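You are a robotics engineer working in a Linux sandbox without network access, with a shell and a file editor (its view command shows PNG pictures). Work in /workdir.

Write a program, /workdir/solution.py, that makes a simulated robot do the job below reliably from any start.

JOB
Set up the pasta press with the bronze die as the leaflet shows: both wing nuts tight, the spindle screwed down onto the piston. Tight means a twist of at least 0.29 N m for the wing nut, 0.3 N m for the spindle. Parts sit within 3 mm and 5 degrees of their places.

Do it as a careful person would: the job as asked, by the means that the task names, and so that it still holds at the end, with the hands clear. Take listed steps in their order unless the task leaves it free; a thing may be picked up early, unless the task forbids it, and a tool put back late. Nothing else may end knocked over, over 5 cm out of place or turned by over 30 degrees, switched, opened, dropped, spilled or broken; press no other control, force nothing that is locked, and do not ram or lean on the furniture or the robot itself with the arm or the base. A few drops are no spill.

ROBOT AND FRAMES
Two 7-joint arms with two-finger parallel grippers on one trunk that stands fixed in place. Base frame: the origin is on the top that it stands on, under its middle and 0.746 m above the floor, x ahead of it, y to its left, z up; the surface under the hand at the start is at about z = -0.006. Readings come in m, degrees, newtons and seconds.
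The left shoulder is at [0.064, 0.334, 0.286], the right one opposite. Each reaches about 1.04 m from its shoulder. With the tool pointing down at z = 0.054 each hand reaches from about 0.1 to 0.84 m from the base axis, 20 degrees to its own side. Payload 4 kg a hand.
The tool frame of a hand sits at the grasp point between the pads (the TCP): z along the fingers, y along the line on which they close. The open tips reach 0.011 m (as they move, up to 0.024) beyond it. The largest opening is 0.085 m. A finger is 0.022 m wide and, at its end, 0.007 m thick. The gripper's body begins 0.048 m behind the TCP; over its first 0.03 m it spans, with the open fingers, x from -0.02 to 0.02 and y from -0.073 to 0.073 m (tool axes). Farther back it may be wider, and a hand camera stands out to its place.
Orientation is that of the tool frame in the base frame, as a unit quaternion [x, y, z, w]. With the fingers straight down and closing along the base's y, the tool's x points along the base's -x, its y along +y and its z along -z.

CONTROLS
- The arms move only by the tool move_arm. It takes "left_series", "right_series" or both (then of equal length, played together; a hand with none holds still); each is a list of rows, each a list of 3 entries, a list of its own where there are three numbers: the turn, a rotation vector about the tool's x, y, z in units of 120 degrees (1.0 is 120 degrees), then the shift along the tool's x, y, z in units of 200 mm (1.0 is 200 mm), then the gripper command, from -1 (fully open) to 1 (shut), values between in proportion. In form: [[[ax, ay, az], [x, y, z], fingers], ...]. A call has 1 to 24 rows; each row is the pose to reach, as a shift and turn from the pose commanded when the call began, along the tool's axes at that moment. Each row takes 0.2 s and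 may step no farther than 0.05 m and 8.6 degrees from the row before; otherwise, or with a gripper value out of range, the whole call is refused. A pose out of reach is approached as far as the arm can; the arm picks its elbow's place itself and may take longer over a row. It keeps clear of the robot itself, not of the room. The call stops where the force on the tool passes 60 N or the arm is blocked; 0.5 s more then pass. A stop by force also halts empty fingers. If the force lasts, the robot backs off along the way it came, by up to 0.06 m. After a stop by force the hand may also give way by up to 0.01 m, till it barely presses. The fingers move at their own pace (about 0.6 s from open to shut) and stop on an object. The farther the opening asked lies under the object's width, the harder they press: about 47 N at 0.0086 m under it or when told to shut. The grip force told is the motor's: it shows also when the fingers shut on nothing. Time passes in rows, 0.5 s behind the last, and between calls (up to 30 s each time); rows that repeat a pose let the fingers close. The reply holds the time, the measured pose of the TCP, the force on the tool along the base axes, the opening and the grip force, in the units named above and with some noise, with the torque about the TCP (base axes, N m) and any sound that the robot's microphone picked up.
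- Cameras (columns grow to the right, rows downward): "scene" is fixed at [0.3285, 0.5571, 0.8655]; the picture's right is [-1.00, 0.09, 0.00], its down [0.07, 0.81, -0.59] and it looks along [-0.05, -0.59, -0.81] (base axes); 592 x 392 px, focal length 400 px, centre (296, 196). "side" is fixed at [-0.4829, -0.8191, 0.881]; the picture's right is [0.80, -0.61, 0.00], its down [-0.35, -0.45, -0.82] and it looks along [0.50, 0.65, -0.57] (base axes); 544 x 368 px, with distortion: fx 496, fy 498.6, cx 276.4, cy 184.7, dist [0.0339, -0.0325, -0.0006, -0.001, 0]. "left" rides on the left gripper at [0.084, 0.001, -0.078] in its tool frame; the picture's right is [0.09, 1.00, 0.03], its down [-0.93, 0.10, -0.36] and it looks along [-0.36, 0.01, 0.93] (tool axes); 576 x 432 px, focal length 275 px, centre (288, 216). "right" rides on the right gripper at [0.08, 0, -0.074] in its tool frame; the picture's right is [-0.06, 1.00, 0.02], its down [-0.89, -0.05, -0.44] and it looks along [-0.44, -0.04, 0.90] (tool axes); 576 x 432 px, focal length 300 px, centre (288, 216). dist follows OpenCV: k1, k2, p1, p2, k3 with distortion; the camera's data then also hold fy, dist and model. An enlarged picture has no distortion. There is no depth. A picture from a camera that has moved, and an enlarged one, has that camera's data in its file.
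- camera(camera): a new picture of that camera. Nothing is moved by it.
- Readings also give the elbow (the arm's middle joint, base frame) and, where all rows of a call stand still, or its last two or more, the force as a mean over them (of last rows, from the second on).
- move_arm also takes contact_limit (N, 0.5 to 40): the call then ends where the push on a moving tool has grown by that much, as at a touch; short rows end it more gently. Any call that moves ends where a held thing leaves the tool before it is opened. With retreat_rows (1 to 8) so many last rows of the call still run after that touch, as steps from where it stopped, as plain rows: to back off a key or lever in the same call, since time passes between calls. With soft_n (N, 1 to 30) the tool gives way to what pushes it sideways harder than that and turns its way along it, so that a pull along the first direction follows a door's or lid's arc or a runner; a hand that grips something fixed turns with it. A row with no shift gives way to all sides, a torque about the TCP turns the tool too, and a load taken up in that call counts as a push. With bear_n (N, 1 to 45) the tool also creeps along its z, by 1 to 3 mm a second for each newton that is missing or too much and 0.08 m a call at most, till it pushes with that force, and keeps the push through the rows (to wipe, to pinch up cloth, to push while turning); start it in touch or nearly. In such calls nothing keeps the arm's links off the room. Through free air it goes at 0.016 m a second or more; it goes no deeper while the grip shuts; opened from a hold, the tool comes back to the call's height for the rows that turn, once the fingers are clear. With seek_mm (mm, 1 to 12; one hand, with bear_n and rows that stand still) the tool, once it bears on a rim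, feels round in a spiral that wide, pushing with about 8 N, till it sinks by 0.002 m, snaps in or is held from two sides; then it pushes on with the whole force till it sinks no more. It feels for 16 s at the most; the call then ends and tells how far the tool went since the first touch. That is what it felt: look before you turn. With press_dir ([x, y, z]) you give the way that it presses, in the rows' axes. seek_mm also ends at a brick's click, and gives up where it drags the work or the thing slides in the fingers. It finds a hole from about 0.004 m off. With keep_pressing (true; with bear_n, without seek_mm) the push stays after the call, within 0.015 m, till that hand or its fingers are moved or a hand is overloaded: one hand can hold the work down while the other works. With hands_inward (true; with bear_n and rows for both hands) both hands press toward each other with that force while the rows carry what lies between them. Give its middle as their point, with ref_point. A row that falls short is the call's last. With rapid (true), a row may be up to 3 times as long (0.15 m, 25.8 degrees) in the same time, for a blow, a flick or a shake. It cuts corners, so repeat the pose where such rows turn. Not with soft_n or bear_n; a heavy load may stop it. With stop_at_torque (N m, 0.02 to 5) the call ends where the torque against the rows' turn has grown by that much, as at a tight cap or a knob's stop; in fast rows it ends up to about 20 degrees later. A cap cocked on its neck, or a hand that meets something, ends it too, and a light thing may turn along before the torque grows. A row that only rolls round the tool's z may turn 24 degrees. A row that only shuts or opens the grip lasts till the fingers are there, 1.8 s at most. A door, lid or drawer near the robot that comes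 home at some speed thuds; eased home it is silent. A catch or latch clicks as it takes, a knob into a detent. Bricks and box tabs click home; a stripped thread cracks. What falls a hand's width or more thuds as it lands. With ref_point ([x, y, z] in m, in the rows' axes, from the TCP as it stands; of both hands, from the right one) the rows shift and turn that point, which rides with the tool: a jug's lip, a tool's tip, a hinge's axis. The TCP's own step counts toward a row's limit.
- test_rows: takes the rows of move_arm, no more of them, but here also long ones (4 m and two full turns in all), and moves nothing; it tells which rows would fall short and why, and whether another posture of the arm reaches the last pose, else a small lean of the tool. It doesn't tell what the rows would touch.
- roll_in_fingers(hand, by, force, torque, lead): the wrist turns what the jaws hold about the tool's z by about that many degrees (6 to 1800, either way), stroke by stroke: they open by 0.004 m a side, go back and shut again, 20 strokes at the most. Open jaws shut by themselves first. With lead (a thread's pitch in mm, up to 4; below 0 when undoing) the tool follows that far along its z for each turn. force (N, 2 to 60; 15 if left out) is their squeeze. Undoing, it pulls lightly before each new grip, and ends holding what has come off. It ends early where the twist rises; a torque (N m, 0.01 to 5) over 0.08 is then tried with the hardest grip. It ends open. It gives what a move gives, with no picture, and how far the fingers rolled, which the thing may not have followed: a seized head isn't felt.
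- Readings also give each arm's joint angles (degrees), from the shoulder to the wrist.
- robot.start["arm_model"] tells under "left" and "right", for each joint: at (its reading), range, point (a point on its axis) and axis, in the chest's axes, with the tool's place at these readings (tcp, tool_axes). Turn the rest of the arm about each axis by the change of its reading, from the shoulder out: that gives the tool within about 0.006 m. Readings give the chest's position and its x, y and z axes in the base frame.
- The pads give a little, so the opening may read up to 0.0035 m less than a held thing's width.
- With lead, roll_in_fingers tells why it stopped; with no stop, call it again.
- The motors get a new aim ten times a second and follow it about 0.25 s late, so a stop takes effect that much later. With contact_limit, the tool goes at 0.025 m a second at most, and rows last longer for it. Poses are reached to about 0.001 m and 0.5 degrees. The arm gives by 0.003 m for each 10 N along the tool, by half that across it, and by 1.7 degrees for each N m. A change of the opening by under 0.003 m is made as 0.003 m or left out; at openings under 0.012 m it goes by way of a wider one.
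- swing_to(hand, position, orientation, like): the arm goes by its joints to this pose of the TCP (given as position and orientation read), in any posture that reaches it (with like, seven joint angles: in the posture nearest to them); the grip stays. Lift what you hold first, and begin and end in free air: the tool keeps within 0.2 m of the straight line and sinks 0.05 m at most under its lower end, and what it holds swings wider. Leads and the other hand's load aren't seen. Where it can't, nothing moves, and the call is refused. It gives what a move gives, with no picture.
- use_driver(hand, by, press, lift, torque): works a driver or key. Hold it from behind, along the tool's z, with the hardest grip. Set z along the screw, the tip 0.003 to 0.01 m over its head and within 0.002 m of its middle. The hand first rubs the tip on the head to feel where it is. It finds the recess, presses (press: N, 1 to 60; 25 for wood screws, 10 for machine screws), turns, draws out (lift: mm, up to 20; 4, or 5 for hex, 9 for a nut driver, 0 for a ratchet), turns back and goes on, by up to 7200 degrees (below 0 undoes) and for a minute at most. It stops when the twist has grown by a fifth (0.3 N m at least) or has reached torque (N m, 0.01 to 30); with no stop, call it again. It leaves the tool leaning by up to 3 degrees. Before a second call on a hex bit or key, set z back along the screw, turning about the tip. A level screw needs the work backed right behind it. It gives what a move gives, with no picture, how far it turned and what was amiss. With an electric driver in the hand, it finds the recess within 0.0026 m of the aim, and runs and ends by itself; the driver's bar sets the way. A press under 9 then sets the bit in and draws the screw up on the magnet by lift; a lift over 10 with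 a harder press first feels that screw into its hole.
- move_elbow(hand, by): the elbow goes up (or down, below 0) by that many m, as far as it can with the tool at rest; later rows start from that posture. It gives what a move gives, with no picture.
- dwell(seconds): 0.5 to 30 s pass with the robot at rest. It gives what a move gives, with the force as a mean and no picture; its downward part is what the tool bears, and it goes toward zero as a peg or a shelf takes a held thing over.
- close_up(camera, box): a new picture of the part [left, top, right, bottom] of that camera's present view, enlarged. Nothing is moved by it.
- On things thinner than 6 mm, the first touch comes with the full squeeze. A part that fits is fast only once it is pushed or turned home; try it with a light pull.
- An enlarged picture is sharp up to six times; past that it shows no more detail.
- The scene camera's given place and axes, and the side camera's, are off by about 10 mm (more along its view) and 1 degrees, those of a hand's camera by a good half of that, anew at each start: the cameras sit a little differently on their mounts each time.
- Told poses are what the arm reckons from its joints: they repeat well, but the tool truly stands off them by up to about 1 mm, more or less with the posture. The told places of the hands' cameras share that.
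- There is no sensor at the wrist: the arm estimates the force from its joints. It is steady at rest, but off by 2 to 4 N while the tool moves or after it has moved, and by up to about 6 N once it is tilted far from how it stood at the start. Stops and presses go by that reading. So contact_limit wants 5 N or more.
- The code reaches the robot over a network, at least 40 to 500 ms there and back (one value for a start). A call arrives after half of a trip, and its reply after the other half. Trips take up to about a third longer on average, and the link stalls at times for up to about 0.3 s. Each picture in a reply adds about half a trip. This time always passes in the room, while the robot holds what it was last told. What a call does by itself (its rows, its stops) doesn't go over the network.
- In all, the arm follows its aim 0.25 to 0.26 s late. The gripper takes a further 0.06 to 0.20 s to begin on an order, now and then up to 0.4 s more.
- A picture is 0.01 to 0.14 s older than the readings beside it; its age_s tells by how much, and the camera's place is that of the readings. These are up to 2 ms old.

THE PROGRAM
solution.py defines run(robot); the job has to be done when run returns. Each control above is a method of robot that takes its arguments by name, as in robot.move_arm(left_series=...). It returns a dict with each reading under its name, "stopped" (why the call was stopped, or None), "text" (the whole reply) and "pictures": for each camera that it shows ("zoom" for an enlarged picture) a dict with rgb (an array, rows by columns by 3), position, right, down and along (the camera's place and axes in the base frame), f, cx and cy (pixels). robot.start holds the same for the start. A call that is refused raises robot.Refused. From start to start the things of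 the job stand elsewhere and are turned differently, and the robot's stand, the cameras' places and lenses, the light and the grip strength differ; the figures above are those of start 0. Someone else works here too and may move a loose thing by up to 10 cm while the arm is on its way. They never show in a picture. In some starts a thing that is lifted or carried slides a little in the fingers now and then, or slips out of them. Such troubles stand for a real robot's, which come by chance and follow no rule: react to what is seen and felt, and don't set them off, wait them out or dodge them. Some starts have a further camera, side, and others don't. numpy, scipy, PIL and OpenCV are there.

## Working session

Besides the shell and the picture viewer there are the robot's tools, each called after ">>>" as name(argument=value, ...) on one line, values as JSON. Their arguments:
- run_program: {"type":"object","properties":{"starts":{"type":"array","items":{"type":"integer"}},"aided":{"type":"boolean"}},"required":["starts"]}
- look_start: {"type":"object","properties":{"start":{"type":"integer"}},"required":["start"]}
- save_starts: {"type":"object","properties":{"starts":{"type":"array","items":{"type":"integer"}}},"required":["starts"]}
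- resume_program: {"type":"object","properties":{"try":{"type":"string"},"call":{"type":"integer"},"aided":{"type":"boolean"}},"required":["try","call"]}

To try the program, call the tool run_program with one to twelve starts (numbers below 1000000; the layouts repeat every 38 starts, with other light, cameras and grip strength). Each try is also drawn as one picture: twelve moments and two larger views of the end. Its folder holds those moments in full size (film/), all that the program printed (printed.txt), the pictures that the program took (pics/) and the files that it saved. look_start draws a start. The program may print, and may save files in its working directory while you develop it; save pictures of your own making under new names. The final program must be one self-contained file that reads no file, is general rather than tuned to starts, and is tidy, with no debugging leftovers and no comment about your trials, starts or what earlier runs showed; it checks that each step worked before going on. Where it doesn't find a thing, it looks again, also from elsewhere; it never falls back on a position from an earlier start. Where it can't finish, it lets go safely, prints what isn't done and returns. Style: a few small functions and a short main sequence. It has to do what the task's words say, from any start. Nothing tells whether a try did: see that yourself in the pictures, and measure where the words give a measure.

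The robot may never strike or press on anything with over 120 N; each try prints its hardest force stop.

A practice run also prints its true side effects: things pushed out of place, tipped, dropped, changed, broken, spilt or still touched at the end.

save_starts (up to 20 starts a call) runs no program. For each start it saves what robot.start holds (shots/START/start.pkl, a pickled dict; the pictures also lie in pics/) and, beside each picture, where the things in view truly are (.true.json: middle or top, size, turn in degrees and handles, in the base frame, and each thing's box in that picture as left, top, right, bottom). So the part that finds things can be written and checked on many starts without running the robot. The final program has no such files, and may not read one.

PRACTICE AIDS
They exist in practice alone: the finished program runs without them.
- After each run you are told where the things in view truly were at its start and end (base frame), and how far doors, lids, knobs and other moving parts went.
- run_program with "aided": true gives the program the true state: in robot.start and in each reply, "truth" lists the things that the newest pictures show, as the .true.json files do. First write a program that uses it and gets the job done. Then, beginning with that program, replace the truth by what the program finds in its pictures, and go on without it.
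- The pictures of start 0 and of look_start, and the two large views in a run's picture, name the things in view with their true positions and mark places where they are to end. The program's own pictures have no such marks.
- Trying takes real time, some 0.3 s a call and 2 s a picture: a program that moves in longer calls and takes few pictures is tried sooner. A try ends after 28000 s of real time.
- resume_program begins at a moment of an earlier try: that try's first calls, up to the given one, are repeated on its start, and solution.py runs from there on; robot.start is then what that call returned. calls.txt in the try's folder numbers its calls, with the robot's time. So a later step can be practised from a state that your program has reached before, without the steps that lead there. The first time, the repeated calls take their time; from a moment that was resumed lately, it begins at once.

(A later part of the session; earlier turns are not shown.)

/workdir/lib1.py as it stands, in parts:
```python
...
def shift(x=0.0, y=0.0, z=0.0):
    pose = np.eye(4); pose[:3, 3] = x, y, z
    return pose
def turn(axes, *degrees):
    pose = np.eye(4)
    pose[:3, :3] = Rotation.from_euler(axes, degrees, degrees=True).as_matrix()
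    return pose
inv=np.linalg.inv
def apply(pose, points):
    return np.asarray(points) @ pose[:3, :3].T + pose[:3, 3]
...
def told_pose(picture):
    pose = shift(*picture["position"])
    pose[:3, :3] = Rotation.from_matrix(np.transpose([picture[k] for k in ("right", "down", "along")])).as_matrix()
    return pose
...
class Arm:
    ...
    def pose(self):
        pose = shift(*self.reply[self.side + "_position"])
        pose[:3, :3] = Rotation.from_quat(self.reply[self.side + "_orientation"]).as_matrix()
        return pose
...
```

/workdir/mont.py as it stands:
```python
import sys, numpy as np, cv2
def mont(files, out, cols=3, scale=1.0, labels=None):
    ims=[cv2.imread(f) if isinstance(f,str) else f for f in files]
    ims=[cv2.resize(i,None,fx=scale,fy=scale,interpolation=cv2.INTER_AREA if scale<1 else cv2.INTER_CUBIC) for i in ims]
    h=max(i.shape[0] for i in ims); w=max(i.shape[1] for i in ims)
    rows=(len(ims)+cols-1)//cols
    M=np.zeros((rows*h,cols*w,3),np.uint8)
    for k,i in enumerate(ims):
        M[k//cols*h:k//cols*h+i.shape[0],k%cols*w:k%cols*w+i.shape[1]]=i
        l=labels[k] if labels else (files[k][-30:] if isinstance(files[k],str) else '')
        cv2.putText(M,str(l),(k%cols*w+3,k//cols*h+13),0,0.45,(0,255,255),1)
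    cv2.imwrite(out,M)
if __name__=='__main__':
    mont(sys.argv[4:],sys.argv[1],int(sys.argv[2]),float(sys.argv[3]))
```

>>> run_program(starts=[0])

```text
start 0: the program ran to its end; ended at 256 s after 45 calls; force stops 0; side effects: none; picture: runs/005_start0/film.png
truly, at the start (base frame, m): bronze die middle [0.089, 0.075, 0.001], turned 174.0 degrees; loaded barrel middle [0.406, 0.305, 0.03], turned 147.0 degrees; piston middle [0.391, 0.14, 0.011], turned 81.0 degrees; yoke middle [0.38, -0.106, 0.008], turned -52.0 degrees; wing nut middle [0.248, -0.236, 0.037], turned -178.0 degrees; wing nut middle [0.243, -0.284, 0.037], turned 12.0 degrees; spindle middle [0.173, -0.332, 0.004], turned 64.0 degrees; flour bag middle [0.552, -0.428, 0.093]; leaflet middle [0.588, 0.045, 0.12], turned -100.0 degrees; flour bag middle [0.565, -0.576, 0.093]; parts block middle [0.245, -0.209, 0.014], turned -75.0 degrees; steel ribbon die middle [0.377, 0.222, 0.001], turned -55.0 degrees
truly, at the end (base frame, m): bronze die middle [0.089, 0.075, 0.001], turned 174.0 degrees; loaded barrel middle [0.406, 0.305, 0.03], turned 147.0 degrees; piston middle [0.391, 0.14, 0.011], turned 81.0 degrees; yoke middle [0.38, -0.106, 0.008], turned -52.0 degrees; wing nut middle [0.248, -0.236, 0.037], turned -178.0 degrees; wing nut middle [0.243, -0.284, 0.037], turned 12.0 degrees; spindle middle [0.173, -0.332, 0.004], turned 64.0 degrees; flour bag middle [0.552, -0.428, 0.093]; flour bag middle [0.565, -0.576, 0.093]; steel ribbon die middle [0.377, 0.222, 0.001], turned -55.0 degrees; parts block middle [0.245, -0.209, 0.014], turned -75.0 degrees
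05.   0.  64.  51.] [103.1, 17.4, 67.2, 106.9, -17.5, 67.2, -29.7] None
swing left 99.1 [ 0.3 -0.3 -0.3] [ 0.08  0.08 -0.  ] [ 53.   8.  -0. 109.  -0.  63. 143.] [-6.1, 35.3, -90.8, 107.5, 36.4, 76.4, 175.2] None
swing left 111.8 [-0.1 -0.   0.1] [0.25 0.09 0.03] [  1. -11.  -0. 127.  27.  67.  79.] [-85.4, -27.8, -54.0, 125.2, -41.3, 90.7, -45.6] None
refused 225 25 it found no way there; nothing moved
swing left 120.0 [ 0.3 -0.1  0.2] [-0.21  0.05  0.09] [50. 33. -0. 63.  1. 99.  5.] [53.3, 33.2, 6.5, 63.0, -4.4, 99.0, -2.5] None
swing left 125.3 [ 0.3  0.1 -0.4] [ 0.06 -0.25 -0.03] [ 89.  15.  -0.  94. -18.  81. -56.] [48.2, 26.9, -61.5, 92.6, 36.2, 91.6, 35.1] None
swing left 138.1 [ 0.3 -0.   0.4] [-0.03  0.06  0.11] [  30.   39.   -0.   61.   18.  110. -148.] [31.7, 38.7, 2.8, 61.2, 160.8, -110.8, -30.9] None
swing left 151.6 [ 0.2 -0.1 -0.2] [-0.32 -0.13  0.23] [ -13.   -1.   -0.   97.   -0.   83. -148.] [-128.0, -35.5, -65.9, 95.9, -32.2, 98.6, -163.5] None
swing right 162.2 [ 0.1  0.1 -0.4] [-0.03  0.1   0.34] [  35.   11.    0.   82.    6.   94. -145.] [89.4, 34.9, 98.5, 83.8, -34.3, 110.1, -176.0] None
swing right 175.6 [-0.5 -0.6  0.2] [-0.25 -0.04  0.06] [  41.    5.    0.   94.   16.  100. -138.] [-0.2, 61.4, -127.8, 92.6, 29.9, 109.0, 56.7] None
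swing right 188.7 [-0.7 -0.3  0.2] [-0.15 -0.11 -0.07] [ -19.    7.    0.   91.    2.  107. -174.] [26.7, 9.1, 55.3, 92.4, -5.8, 107.3, -175.5] None
refused 0 0 it found no way there; nothing moved
refused 90 0 it found no way there; nothing moved
swing right 198.9 [0.5 0.1 0.3] [ 0.23 -0.23 -0.11] [55. 21.  0. 92.  0. 67. 55.] [99.2, 35.4, 73.3, 93.2, -34.8, 77.9, -20.9] None
swing right 211.1 [ 0.3 -0.3 -0.3] [-0.24  0.08  0.32] [ 59.  14.   0. 102.   0.  64. 149.] [9.4, 35.0, -78.3, 100.3, 35.3, 74.9, 174.0] None
swing right 219.5 [-0.2  0.3 -0.4] [-0.18  0.01 -0.04] [ 19.  -9.   0. 130.  29.  54.  93.] [-36.2, -12.1, -44.1, 128.4, 142.0, -62.8, 101.3] None
refused 225 25 it found no way there; nothing moved
swing right 233.3 [ 0.   0.1 -0.4] [-0.08  0.43 -0.16] [ 54.  52.   0.  31.   3. 112.  10.] [57.0, 51.2, 10.6, 31.8, -10.0, 111.9, -6.6] None
refused 30 -20 it found no way there; nothing moved
swing right 240.7 [ 0.  -0.2 -0.2] [ 0.07 -0.2  -0.22] [  40.   44.    0.   50.   24.  113. -136.] [18.6, 60.6, -80.5, 48.2, 26.7, 113.2, 101.5] None
swing right 255.5 [ 0.  -0.3 -0.3] [-0.04 -0.11 -0.08] [ -13.   -1.    0.   97.    0.   83. -148.] [-128.2, -35.4, -65.7, 96.0, -32.4, 98.7, -163.3] None
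```

```bash
cd /workdir; ls runs/004*; head -16 runs/004*/printed.txt
```

```text
ls: cannot access 'runs/004*': No such file or directory
head: cannot open 'runs/004*/printed.txt' for reading: No such file or directory
```

```bash
cd /workdir; python3 -c "
from mont import *
import pickle
L=pickle.load(open('runs/005_start0/log.pkl','rb'))
mont([p['rgb'][...,::-1].copy() for p in L],'v/a.png',5,.62,[f'{i} '+p['side'] for i,p in enumerate(L)])"
```

```text
(no output)
```

View /workdir/v/a.png

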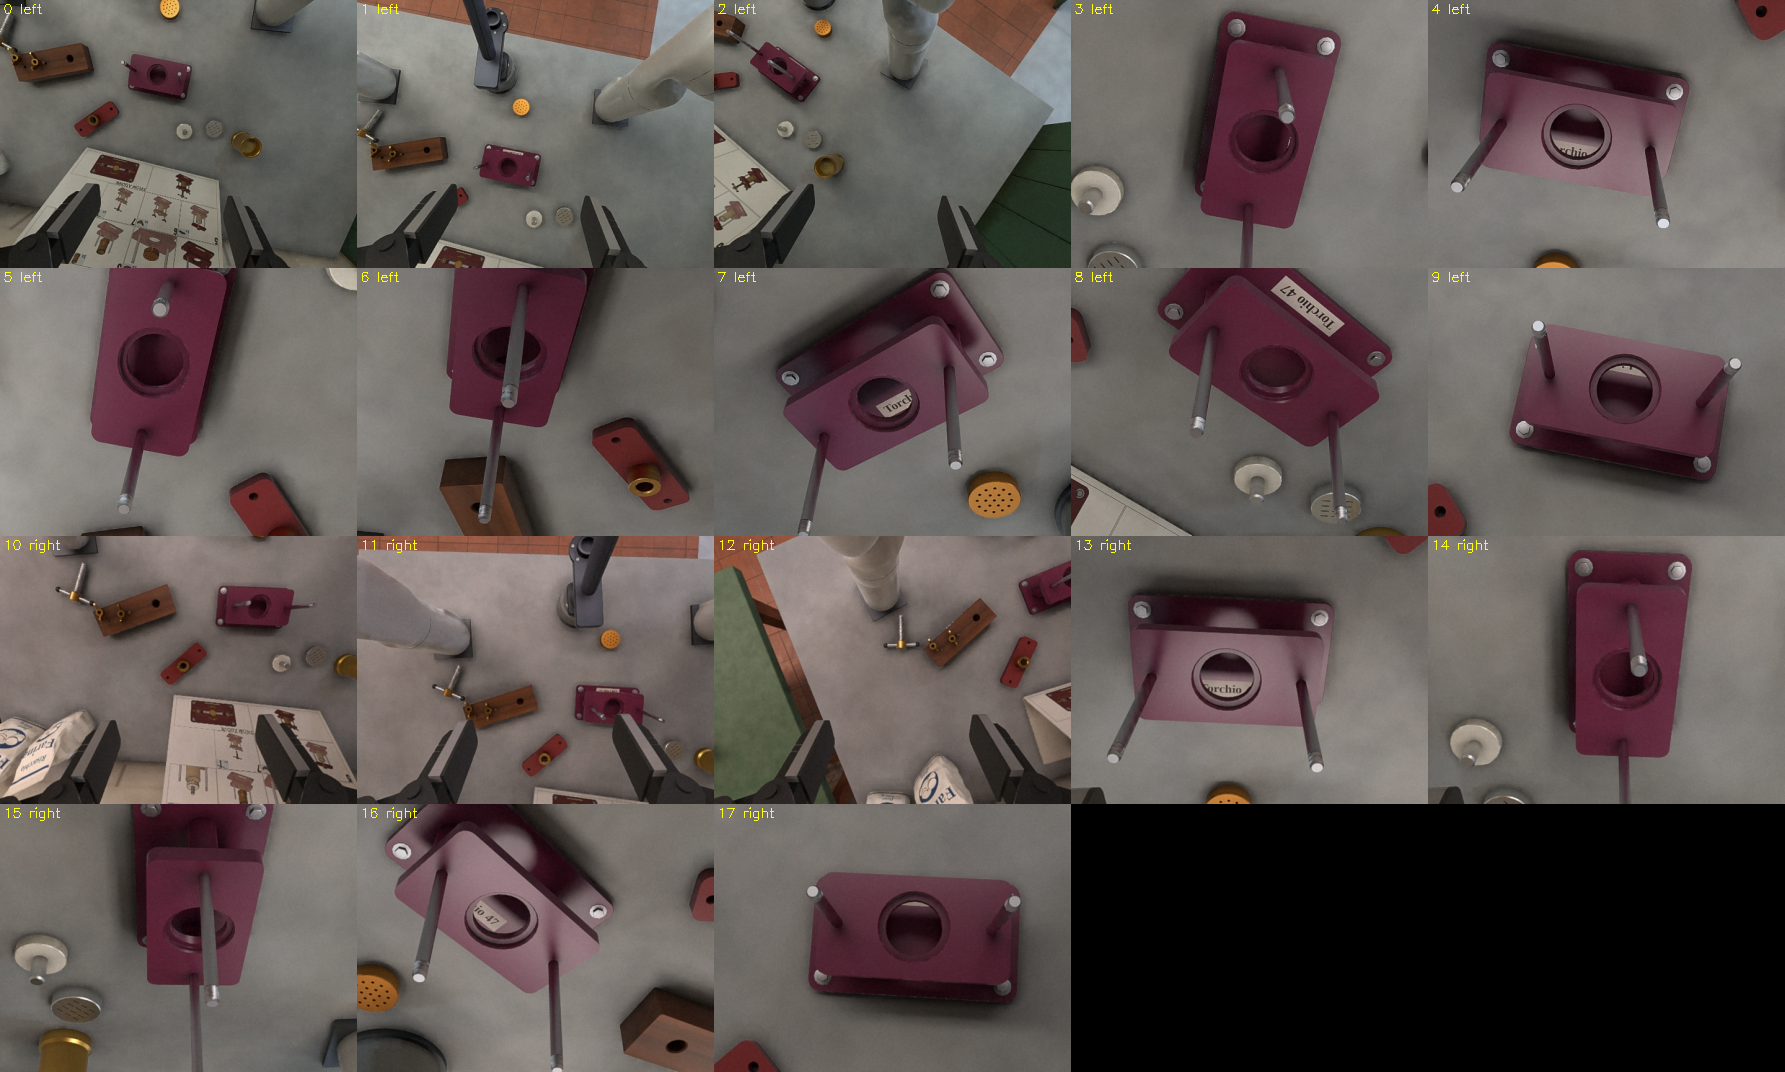

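```bash
cd /workdir; cat > g0.py <<'E'
from lib1 import *
from scipy.optimize import least_squares
L=pickle.load(open('runs/005_start0/log.pkl','rb'))
# montage coords: rod L (+y), rod R, bolts, recess centre
obs={3:dict(L=(1287,116),c=(1264,142),nl=(1326,46),fl=(1236,28)),4:dict(L=(1457,187),R=(1663,223),c=(1577,136),fl=(1501,59),fr=(1675,92)),
5:dict(R=(160,308),L=(0,0),c=(154,362)),7:dict(R=(955,464),c=(885,404),fl=(790,378),fr=(940,289),nr=(988,359)),
8:dict(L=(1197,429),c=(1276,374),nl=(1377,358)),9:dict(R=(1538,326),L=(1735,364),c=(1625,388),fr=(1524,429))}
obs[5]=dict(L=(160,308),R=(124,507),c=(154,362)); obs[8]=dict(R=(1197,429),c=(1276,374),nl=(1377,358))
obs[3]=dict(R=(1287,116),c=(1264,142))
def ray(i,uv):
    u=(uv[0]-i%5*357)/.62; v=(uv[1]-i//5*268)/.62; p=L[i]; T=told_pose(p)
    d=T[:3,:3]@[(u-p['cx'])/p['f'],(v-p['cy'])/p['f'],1]; return T[:3,3],d/np.linalg.norm(d)
for i in obs: print(i,told_pose(L[i])[:3,3],L[i]['right'],L[i]['f'])
for k in ['c','L','R','fl','fr']:
    A=0;b=0
    for i in (4,7,9):
        if k in obs[i]:
            o,d=ray(i,obs[i][k]); M=np.eye(3)-np.outer(d,d); A=A+M; b=b+M@o
    print(k,np.linalg.solve(A,b).round(4))
E
python3 g0.py
```

```text
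3 [ 0.271  -0.057   0.3303] [-0.9953 -0.0935 -0.0256] 700.3
4 [0.3702 0.0483 0.3305] [ 0.0892 -0.9957 -0.0256] 699.9
5 [0.2647 0.147  0.3311] [ 0.9951  0.0941 -0.0292] 702.4
7 [ 0.4222 -0.1032  0.3591] [-0.6456 -0.7623 -0.046 ] 901.3
8 [ 0.0635 -0.0778  0.3393] [-0.5666  0.8222 -0.0552] 902.5
9 [0.3524 0.0412 0.4196] [-0.0899  0.9955  0.0313] 900.8
c [0.255  0.0619 0.0477]
L [0.2629 0.1112 0.1489]
R [0.2499 0.0095 0.1398]
fl [ 0.2946  0.1336 -0.0055]
fr [ 0.2819 -0.009   0.0025]
```

```bash
cd /workdir; cat > geo.py <<'E'
from lib1 import *
MM=0.001
class Solid:
    """profile (radius, z) in mm swept round a core rectangle"""
    def __init__(self, profile, core=(0, 0), place=np.eye(4), hole=False, ball=False, n=None):
        self.radii, self.levels = np.transpose(profile) * MM
        self.core, self.place, self.hole, self.ball = np.array(core) * MM, place, hole, ball
        self.n=n or (160 if self.core.any() else 64)
    def distance(self, points):
        p = apply(inv(self.place), points)
        if self.ball: return np.linalg.norm(p,axis=-1)-self.radii[0]
        q = np.abs(p[..., :2]) - self.core
        out = np.linalg.norm(np.maximum(q, 0), axis=-1) + np.minimum(q.max(-1), 0) - np.interp(p[..., 2], self.levels, self.radii)
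        return np.maximum(out, np.maximum(self.levels[0] - p[..., 2], p[..., 2] - self.levels[-1]))
    def ring(self, r, z):
        a = (np.arange(129) + 0.5) * np.pi / 64
        u = np.c_[np.cos(a), np.sin(a)]
        line = r * u + self.core * np.sign(u)
        arc = np.r_[0, np.cumsum(np.linalg.norm(np.diff(line, axis=0), axis=1))]
        at = np.linspace(0, arc[-1], self.n, endpoint=False)
        f=lambda t:np.c_[np.interp(t, arc, line[:, 0]), np.interp(t, arc, line[:, 1]), np.full(len(t), z)]
        return f(at), f(at+1e-4)
    def edges(self, eye):
        eye = apply(inv(self.place), eye)
        if self.ball:
            T=np.eye(4); T[:3,:3]=Rotation.align_vectors([eye],[[0,0,1]])[0].as_matrix()
            return [apply(self.place@T,p) for p in self.ring(self.radii[0],0)]
        parts = [self.ring(r, z) for r, z in zip(self.radii, self.levels)]
        if not self.hole and not self.core.any():
          for k in range(len(self.radii)-1):
            if self.long[k]:
                for s in (1,-1):
                    a=np.arctan2(eye[1],eye[0])+s*np.arccos(min(1,self.radii[k]/np.hypot(*eye[:2])))
                    f=lambda z:np.c_[np.outer(np.interp(z,self.levels,self.radii),[np.cos(a),np.sin(a)]),z]
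                    z=np.linspace(self.levels[k],self.levels[k+1],22)[1:-1]
                    parts.append((f(z),f(z+1e-4)))
        return [apply(self.place, np.vstack(p)) for p in zip(*parts)]
def distance(solids, P):
    d=np.min([s.distance(P) for s in solids if not s.hole],0)
    for s in solids:
        if s.hole:
            p=apply(inv(s.place),P)
            e=np.interp(p[...,2],s.levels,s.radii)-np.hypot(p[...,0],p[...,1])
            d=np.where((p[...,2]>s.levels[0]-1e-4)&(p[...,2]<s.levels[-1]+1e-4),np.maximum(d,e),d)
    return d
def edges(solids,eye,ref=None):
    for i,s in enumerate(solids): s.long=np.diff((ref or solids)[i].levels)>.003
    return [np.vstack(p) for p in zip(*[s.edges(eye) for s in solids])]
def visible(solids,P,eye):
    d=eye-P; d/=np.linalg.norm(d,axis=1)[:,None]
    return (distance(solids,P[:,None]+d[:,None]*np.geomspace(.0005,.12,50)[:,None])>-1e-4).all(1)
def proj(pic,C,P):
    p=apply(inv(C),P); return p[...,:2]/p[...,2:]*pic['f']+[pic['cx']-.5,pic['cy']-.5]
def nudge(x):
    T=shift(*x[:3]); T[:3,:3]=Rotation.from_rotvec(x[3:6],degrees=True).as_matrix(); return T
def prep(pic):
    if 'im' not in pic: pic['im']=cv2.GaussianBlur(np.log(pic['rgb'].astype(np.float32)+25),(0,0),.9)
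    return pic['im']
def strength(pic,uv,n,t):
    q=(uv[:,None]+n[:,None]*t[:,None]).astype(np.float32); o=(n[:,None]*.7).astype(np.float32)
    f=lambda q:cv2.remap(prep(pic),q[...,0],q[...,1],cv2.INTER_LINEAR,borderMode=cv2.BORDER_REPLICATE)
    return np.linalg.norm(f(q+o)-f(q-o),axis=-1)
def offsets(pic,uv,n,sig):
    t=np.arange(-np.ceil(3*sig)-1,np.ceil(3*sig)+1.1,.5)
    g=strength(pic,uv,n,t); a,b,c=g[:,:-2],g[:,1:-1],g[:,2:]
    tt=t[1:-1]+.25*np.clip((c-a)/np.maximum(2*b-a-c,1e-6),-1,1)
    w=((b>=a)&(b>c))*b**3/(b**2+.05**2)*np.exp(-.5*(tt/sig)**2)
    s=w.sum(1)+1e-9
    return (w*tt).sum(1)/s, s/(s+.04)
def gfit(pics,build,x0,sig0,sigmas,search=0,verbose=True):
    """build(x,pic)->solids,pose(with scale),camera pose"""
    keys=[k for k in x0 if sig0.get(k,0)>0]; x=dict(x0)
    for it,sm in enumerate(sigmas):
        A=[np.eye(len(keys))]; B=[np.array([(x0[k]-x[k])/sig0[k] for k in keys])]; rep=[]
        for pic in pics:
            S,T,C=build(x,pic); eye=apply(inv(T),C[:3,3]); P,Q=edges(S,eye)
            uv=proj(pic,C,apply(T,P)); ok=visible(S,P,eye)&(uv>2).all(1)&(uv<[573,429]).all(1)
            uv=uv[ok]; d=proj(pic,C,apply(T,Q[ok]))-uv; n=d[:,::-1]*[1,-1]/np.linalg.norm(d,axis=1)[:,None]
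            px=pic['f']/apply(inv(C),T[:3,3])[2]*MM
            if it==0 and search:
                g=np.arange(-search,search+.1,.5)*px; best=(-1,0)
                for a in g:
                    sh=np.c_[np.full(len(g),a),g]
                    s=strength(pic,(uv[::3][None]+sh[:,None]).reshape(-1,2),np.tile(n[::3],(len(g),1)),np.arange(-2,3)*px*.6).max(1).reshape(len(g),-1)
                    s=(s/(s+.1)).mean(1)
                    if s.max()>best[0]: best=(s.max(),sh[s.argmax()])
                r=n@best[1]; w=np.ones(len(r)); rep.append((best[1]/px).round(1))
            else:
                r,w=offsets(pic,uv,n,max(sm*px,.7)); rep.append((round(float(w.mean()),2),round(float(np.sqrt((w*r*r).sum()/w.sum())/px),2)))
            J=[]
            for k in keys:
                y=dict(x); e=.002; y[k]+=sig0[k]*e; S2,T2,C2=build(y,pic)
                J.append(((proj(pic,C2,apply(T2,edges(S2,eye,S)[0][ok]))-uv)*n).sum(1)/e)
            W=np.sqrt(w)/px/max(sm,.5)/2
            A.append(np.transpose(J)*W[:,None]); B.append(r*W)
        A=np.vstack(A); dx=np.linalg.lstsq(A,np.concatenate(B),rcond=None)[0]
        for k,d in zip(keys,dx): x[k]+=d*sig0[k]
        if verbose and ((it==0 and search) or it==len(sigmas)-1): print(*rep)
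    if verbose: print({k:round(float(x[k]),2) for k in keys})
    return x
def draw(pic,build,x,k=1):
    S,T,C=build(x,pic); eye=apply(inv(T),C[:3,3]); P,Q=edges(S,eye)
    im=cv2.resize(np.ascontiguousarray(pic['rgb'][...,::-1]),None,fx=k,fy=k,interpolation=cv2.INTER_CUBIC); im=(255*(im/255.)**.7).astype(np.uint8)
    for u,v in (proj(pic,C,apply(T,P[visible(S,P,eye)]))+.5)*k:
        if 0<=u<im.shape[1] and 0<=v<im.shape[0]: im[int(v),int(u)]=(0,255,0)
    return im
def campose(x,pic):
    s=pic['side'][0]
    return told_pose(pic)@nudge(np.array([x[f'{s}{i}'] for i in range(6)])*[MM,MM,MM,1,1,1])
E
cat > g1.py <<'E'
from geo import *
from mont import mont
L=[p for p in pickle.load(open('runs/005_start0/log.pkl','rb')) if p['tag']=='stand']
def build(x,pic):
    g=type('o',(),x)
    S=[Solid([(g.br,0),(g.br,g.bh)],(g.ba-g.br,g.bb-g.br)),Solid([(g.tr,g.t0),(g.tr,g.t1)],(g.ta-g.tr,g.tb-g.tr)),
       Solid([(g.h0,g.t0),(g.h0,g.hz),(g.h1,g.hz+.001),(g.h1,g.t1-g.hc),(g.h2,g.t1)],hole=True)]
    S+=[Solid([(g.rr,g.t1),(g.rr,g.rz-g.rc),(g.rt,g.rz)],place=shift(s*g.rx*MM),n=24) for s in(1,-1)]
    S+=[Solid([(g.wr,g.bh),(g.wr,g.bh+1)],place=shift(s*g.wx*MM,t*g.wy*MM),n=20) for s in(1,-1) for t in (1,-1)]
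    return S,shift(g.x*MM,g.y*MM,g.z*MM)@turn('Z',g.yaw),campose(x,pic)
if __name__=='__main__':
  x=dict(x=255,y=61,z=-6,yaw=84,br=8,bh=6,ba=80,bb=46,tr=8,t0=42,t1=54,ta=68,tb=36,h0=19.5,hz=47,h1=24.5,hc=1.5,h2=25.5,rr=3.9,rz=150,rc=1.5,rt=2.9,rx=52,wr=6.5,wx=70,wy=36)
  cam={f'{s}{i}':0. for s in 'lr' for i in range(6)}; x|=cam
  sg=dict(x=20,y=20,z=10,yaw=5)|{k:(5 if int(k[1])<3 else .6) for k in cam}
  x=gfit(L,build,x,sg,[3,3,2],search=12)
  sg|={k:3 for k in 'br bh ba bb tr t0 t1 ta tb h0 rz rx wr wx wy'.split()}
  x=gfit(L,build,x,sg,[3,3,2,2,1.5,1.5,1,1,.7,.7,.5,.5])
  sg|={k:.5 for k in 'hz h1 hc h2 rr rc rt'.split()}
  x=gfit(L,build,x,sg,[.5,.5,.4,.4,.3,.3,.3])
  pickle.dump(x,open('x0.pkl','wb'))
  mont([draw(L[i],build,x,1.5) for i in (1,4,5,11)],'v/a.png',2)
E
time python3 g1.py
```

```text
[-4. -1.] [-7. -1.] [-8.  -2.5] [-7.5 -1.5] [-5.   0.5] [-3.5 -3. ] [-5.5 -3. ] [-2.  6.] [0.5 4. ] [0.  5.5] [-3.   6.5] [-2.5  3.5]
(0.87, 0.88) (0.89, 0.96) (0.87, 0.97) (0.87, 1.02) (0.88, 0.94) (0.81, 0.94) (0.88, 1.06) (0.89, 0.97) (0.87, 0.9) (0.83, 0.84) (0.89, 0.98) (0.87, 0.89)
{'x': 253.16, 'y': 61.43, 'z': -6.92, 'yaw': 84.1, 'l0': 3.39, 'l1': 2.91, 'l2': -1.69, 'l3': 0.26, 'l4': 0.25, 'l5': 0.24, 'r0': 0.84, 'r1': 0.19, 'r2': -3.03, 'r3': 0.78, 'r4': 0.12, 'r5': 0.26}
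(0.77, 0.29) (0.8, 0.32) (0.73, 0.29) (0.77, 0.28) (0.81, 0.24) (0.75, 0.26) (0.81, 0.28) (0.81, 0.29) (0.75, 0.32) (0.78, 0.27) (0.83, 0.25) (0.75, 0.37)
{'x': 253.12, 'y': 61.63, 'z': -4.62, 'yaw': 84.15, 'br': 9.85, 'bh': 4.98, 'ba': 80.65, 'bb': 46.16, 'tr': 8.05, 't0': 40.61, 't1': 51.88, 'ta': 67.41, 'tb': 36.67, 'h0': 19.99, 'rz': 145.38, 'rx': 53.93, 'wr': 6.69, 'wx': 69.29, 'wy': 34.64, 'l0': 4.25, 'l1': 0.05, 'l2': -4.93, 'l3': -0.22, 'l4': 0.1, 'l5': 0.22, 'r0': 0.81, 'r1': -3.35, 'r2': -6.31, 'r3': 0.18, 'r4': 0.13, 'r5': 0.22}
(0.72, 0.27) (0.77, 0.27) (0.69, 0.23) (0.7, 0.27) (0.79, 0.19) (0.71, 0.21) (0.77, 0.24) (0.78, 0.28) (0.7, 0.29) (0.74, 0.24) (0.8, 0.21) (0.67, 0.32)
{'x': 253.28, 'y': 61.47, 'z': -5.21, 'yaw': 84.16, 'br': 9.77, 'bh': 6.37, 'ba': 79.77, 'bb': 45.59, 'tr': 7.94, 't0': 41.5, 't1': 52.7, 'ta': 66.67, 'tb': 36.24, 'h0': 19.79, 'hz': 48.07, 'h1': 24.07, 'hc': 1.39, 'h2': 25.15, 'rr': 3.73, 'rz': 145.26, 'rc': 1.88, 'rt': 2.89, 'rx': 53.31, 'wr': 6.62, 'wx': 68.51, 'wy': 34.26, 'l0': 4.17, 'l1': -0.01, 'l2': -1.28, 'l3': -0.23, 'l4': 0.1, 'l5': 0.21, 'r0': 0.71, 'r1': -3.4, 'r2': -2.76, 'r3': 0.16, 'r4': 0.14, 'r5': 0.22}
real	0m34.281s
user	0m36.181s
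sys	0m0.584s
```

View /workdir/v/a.png

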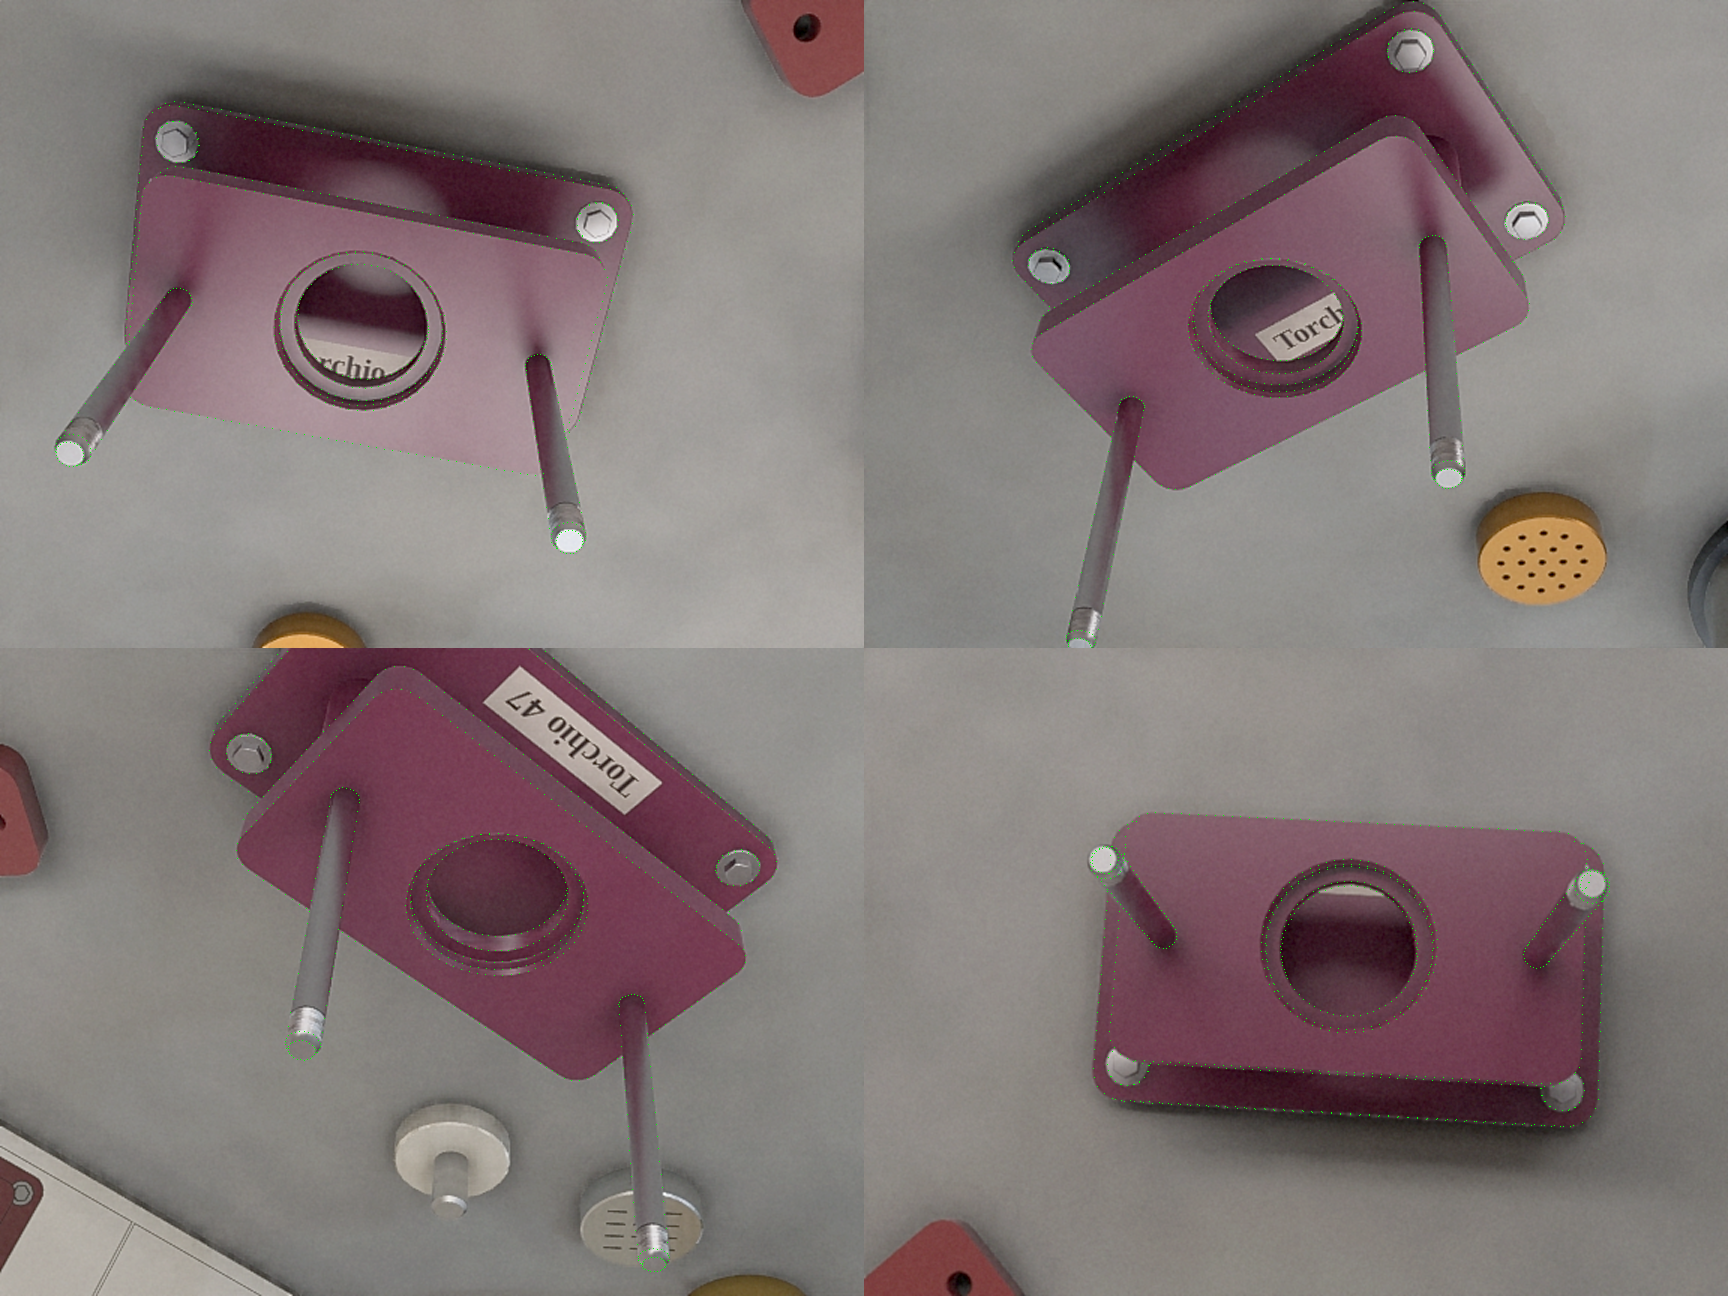

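```bash
cd /workdir; cat > g2.py <<'E'
from geo import *
import g1, json, sys
from mont import mont
A=pickle.load(open('runs/005_start0/log.pkl','rb'))
def Z(n):
    f=f'runs/003_start0/pics/{n:03d}_zoom'
    p={k:np.array(v) for k,v in json.load(open(f+'.json')).items()}; p['rgb']=cv2.imread(f+'.png')[...,::-1]; p['side']='left' if n<15 else 'right'; return p
s0=.952
SC=np.diag([s0,s0,s0,1])
cam={f'{s}{i}':0. for s in 'lr' for i in range(6)}
if __name__=='__main__':
  x=pickle.load(open('x0.pkl','rb'))
  geo=[k for k in x if k not in cam and k not in('x','y','z','yaw')]
  for k in geo: x[k]/=s0
  def build(x,pic):
    S,T,C=g1.build(x,pic); return S,T@SC,C
  L=[p for p in A if p['tag']=='stand']+[A[i] for i in (0,1,2,10,11)]+[Z(2),Z(23),Z(24),Z(34)]
  sg=dict(x=20,y=20,z=10,yaw=5)|{k:(5 if int(k[1])<3 else .6) for k in cam}|{k:1 for k in geo}
  x=gfit(L,build,x,sg,[.7,.7,.5,.5,.4,.4,.3,.3,.3,.25,.25,.25])
  pickle.dump(x,open('x1.pkl','wb'))
E
python3 g2.py
cat > g3.py <<'E'
from g2 import *
X=pickle.load(open('x1.pkl','rb')); C={k:X[k] for k in cam}
out=[]
def job(name,fn,geo,pose,pics,show,free={},sig=[1.5,1.5,1,1,.7,.7,.5,.5,.3,.3,.3,.2,.2,.2]):
    def build(x,pic):
        g=type('o',(),x)
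        return fn(g),shift(g.x*MM,g.y*MM,g.z*MM)@turn('ZXZ',g.yaw,g.tilt,g.roll)@SC,campose(x,pic)
    x=C|dict(yaw=0,tilt=0,roll=0,z=X['z'])|pose|geo
    print(name)
    x=gfit(pics,build,x,dict(x=5,y=5,z=1)|free,[2,2,1.5,1.5],verbose=False)
    x=gfit(pics,build,x,dict(x=5,y=5,z=1)|free|{k:1. for k in geo},sig[4:])
    out.extend(draw(pics[i],build,x) for i in show)
job('steel',lambda g:[Solid([(g.r,0),(g.r,g.h-g.c),(g.r-g.c,g.h)])],dict(r=25,h=14,c=.8),dict(x=377,y=222),[Z(8),Z(12),Z(34),Z(23),A[8]],[1])
job('barrel',lambda g:[Solid([(g.r0_,0),(g.r0_,g.h0),(g.r1_,g.h1),(g.r1_,g.h2),(g.r2_,g.h2+.5),(g.r2_,g.h)]),Solid([(g.b,g.d),(g.b,g.h-g.c),(g.b1,g.h)],hole=True)],
  dict(r0_=30,h0=11,r1_=27,h1=14,h2=70,r2_=28,h=76,b=23.5,d=52,c=1.5,b1=25),dict(x=406,y=305),[Z(7),Z(11),Z(23),A[0],A[2]],[0,1])
job('piston',lambda g:[Solid([(g.r,0),(g.r,g.h-g.c),(g.r-g.c,g.h)]),Solid([(g.s,g.h),(g.s,g.t-g.e),(g.s-g.e,g.t)],n=32)],dict(r=23,h=11,c=.8,s=7,t=36,e=1),dict(x=391,y=140),[Z(3),Z(13),Z(34),Z(23),A[8],A[14]],[1])
job('yoke',lambda g:[Solid([(g.r,0),(g.r,g.h)],(g.a-g.r,g.b-g.r)),Solid([(g.s,g.h),(g.s,g.t-g.e),(g.s-g.e,g.t)]),Solid([(g.i,0),(g.i,g.t-g.c),(g.i+g.c,g.t)],hole=True)]+[Solid([(g.o,0),(g.o,g.h)],place=shift(k*g.ox*MM),hole=True,n=24) for k in(1,-1)],
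  dict(r=9,h=13,a=68,b=22,s=14,t=30,e=.6,i=8,c=1.2,o=4.6,ox=56),dict(x=380,y=-106,yaw=-52),[Z(25),A[6],A[5],A[9],A[0],A[10],A[11]],[0],dict(yaw=3))
job('nut',lambda g:[Solid([(g.r,0),(g.r,g.h-g.c),(g.r-g.c,g.h)]),Solid([(g.i,0),(g.i,g.h-g.d),(g.i+g.d,g.h)],hole=True,n=32)]+[Solid([(.5,g.w0),(.5,g.w1)],(g.wa,g.wb),place=shift(k*g.wx*MM),n=24) for k in(1,-1)],
  dict(r=8.5,h=11,c=.5,i=4,d=.5,w0=19,w1=23,wa=2,wb=1.3,wx=18.3),dict(x=248,y=-236,z=26.5,yaw=2),[Z(17),Z(29)],[0,1],dict(yaw=3))
job('spindle',lambda g:[Solid([(g.r-g.c,0),(g.r,g.c),(g.r,g.h0)],n=32),Solid([(g.s,g.h0),(g.s,g.h1)]),Solid([(g.b,-36),(g.b,36)],place=shift(0,0,g.bz*MM)@turn('Y',90),n=8)]+[Solid([(g.o,0)],place=shift(k*g.ox*MM,0,g.bz*MM),ball=True) for k in(1,-1)],
  dict(r=7.6,c=1.5,h0=70,h1=90,s=13,b=4.5,bz=80,o=7,ox=42),dict(x=139,y=-315.5,z=1.5,yaw=64,tilt=86),[Z(18),Z(30),A[10],A[11],A[12]],[0,1],dict(yaw=3,tilt=2,roll=8))
mont(out,'v/a.png',3)
E
python3 g3.py
```

```text
(0.71, 0.31) (0.72, 0.34) (0.66, 0.26) (0.67, 0.31) (0.76, 0.28) (0.69, 0.22) (0.76, 0.26) (0.75, 0.32) (0.71, 0.26) (0.71, 0.25) (0.75, 0.31) (0.7, 0.31) (0.85, 0.62) (0.8, 0.7) (0.81, 0.76) (0.72, 0.75) (0.73, 0.76) (0.65, 0.23) (0.67, 0.3) (0.64, 0.28) (0.63, 0.3)
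{'x': 253.17, 'y': 61.47, 'z': -5.51, 'yaw': 84.19, 'br': 10.12, 'bh': 6.34, 'ba': 83.91, 'bb': 47.9, 'tr': 8.5, 't0': 43.73, 't1': 55.48, 'ta': 70.11, 'tb': 38.17, 'h0': 20.71, 'hz': 50.41, 'h1': 26.31, 'hc': 2.04, 'h2': 26.25, 'rr': 3.77, 'rz': 152.83, 'rc': 1.37, 'rt': 3.19, 'rx': 56.11, 'wr': 7.06, 'wx': 72.15, 'wy': 36.04, 'l0': 4.59, 'l1': -0.06, 'l2': -1.86, 'l3': -0.23, 'l4': 0.02, 'l5': 0.22, 'r0': 0.55, 'r1': -3.33, 'r2': -2.61, 'r3': 0.18, 'r4': 0.18, 'r5': 0.16}
steel
(0.65, 0.18) (0.66, 0.14) (0.46, 0.27) (0.59, 0.4) (0.52, 0.35)
{'z': -5.5, 'x': 376.3, 'y': 222.16, 'r': 25.05, 'h': 13.74, 'c': 1.05}
barrel
(0.51, 0.18) (0.48, 0.22) (0.7, 0.43) (0.71, 0.98) (0.7, 1.0)
{'z': -5.06, 'x': 405.07, 'y': 305.83, 'r0_': 30.16, 'h0': 11.27, 'r1_': 26.96, 'h1': 14.77, 'h2': 70.32, 'r2_': 27.13, 'h': 75.57, 'b': 23.16, 'd': 49.18, 'c': 1.56, 'b1': 24.38}
piston
(0.63, 0.18) (0.6, 0.18) (0.72, 0.27) (0.71, 0.34) (0.72, 0.35) (0.74, 0.24)
{'z': -4.34, 'x': 390.51, 'y': 140.64, 'r': 23.05, 'h': 9.76, 'c': -0.01, 's': 6.88, 't': 34.49, 'e': 1.6}
yoke
(0.75, 0.2) (0.76, 0.39) (0.82, 0.25) (0.61, 0.36) (0.86, 0.65) (0.87, 0.67) (0.81, 0.79)
{'yaw': -51.87, 'z': -5.77, 'x': 379.51, 'y': -105.44, 'r': 9.59, 'h': 11.71, 'a': 67.98, 'b': 21.84, 's': 14.9, 't': 29.01, 'e': -0.29, 'i': 7.98, 'c': 0.12, 'o': 3.54, 'ox': 56.27}
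nut
(0.77, 0.16) (0.73, 0.15)
{'yaw': 2.16, 'z': 26.47, 'x': 248.29, 'y': -236.69, 'r': 8.51, 'h': 11.01, 'c': 0.03, 'i': 4.25, 'd': 0.05, 'w0': 20.27, 'w1': 21.93, 'wa': 1.81, 'wb': 1.18, 'wx': 17.75}
spindle
(0.38, 0.25) (0.41, 0.21) (0.82, 0.65) (0.77, 0.8) (0.78, 0.88)
{'yaw': 63.79, 'tilt': 85.28, 'roll': 0.24, 'z': 0.91, 'x': 135.76, 'y': -312.82, 'r': 5.95, 'c': 0.24, 'h0': 69.74, 'h1': 88.0, 's': 11.85, 'b': 2.67, 'bz': 78.78, 'o': 5.99, 'ox': 42.56}
```

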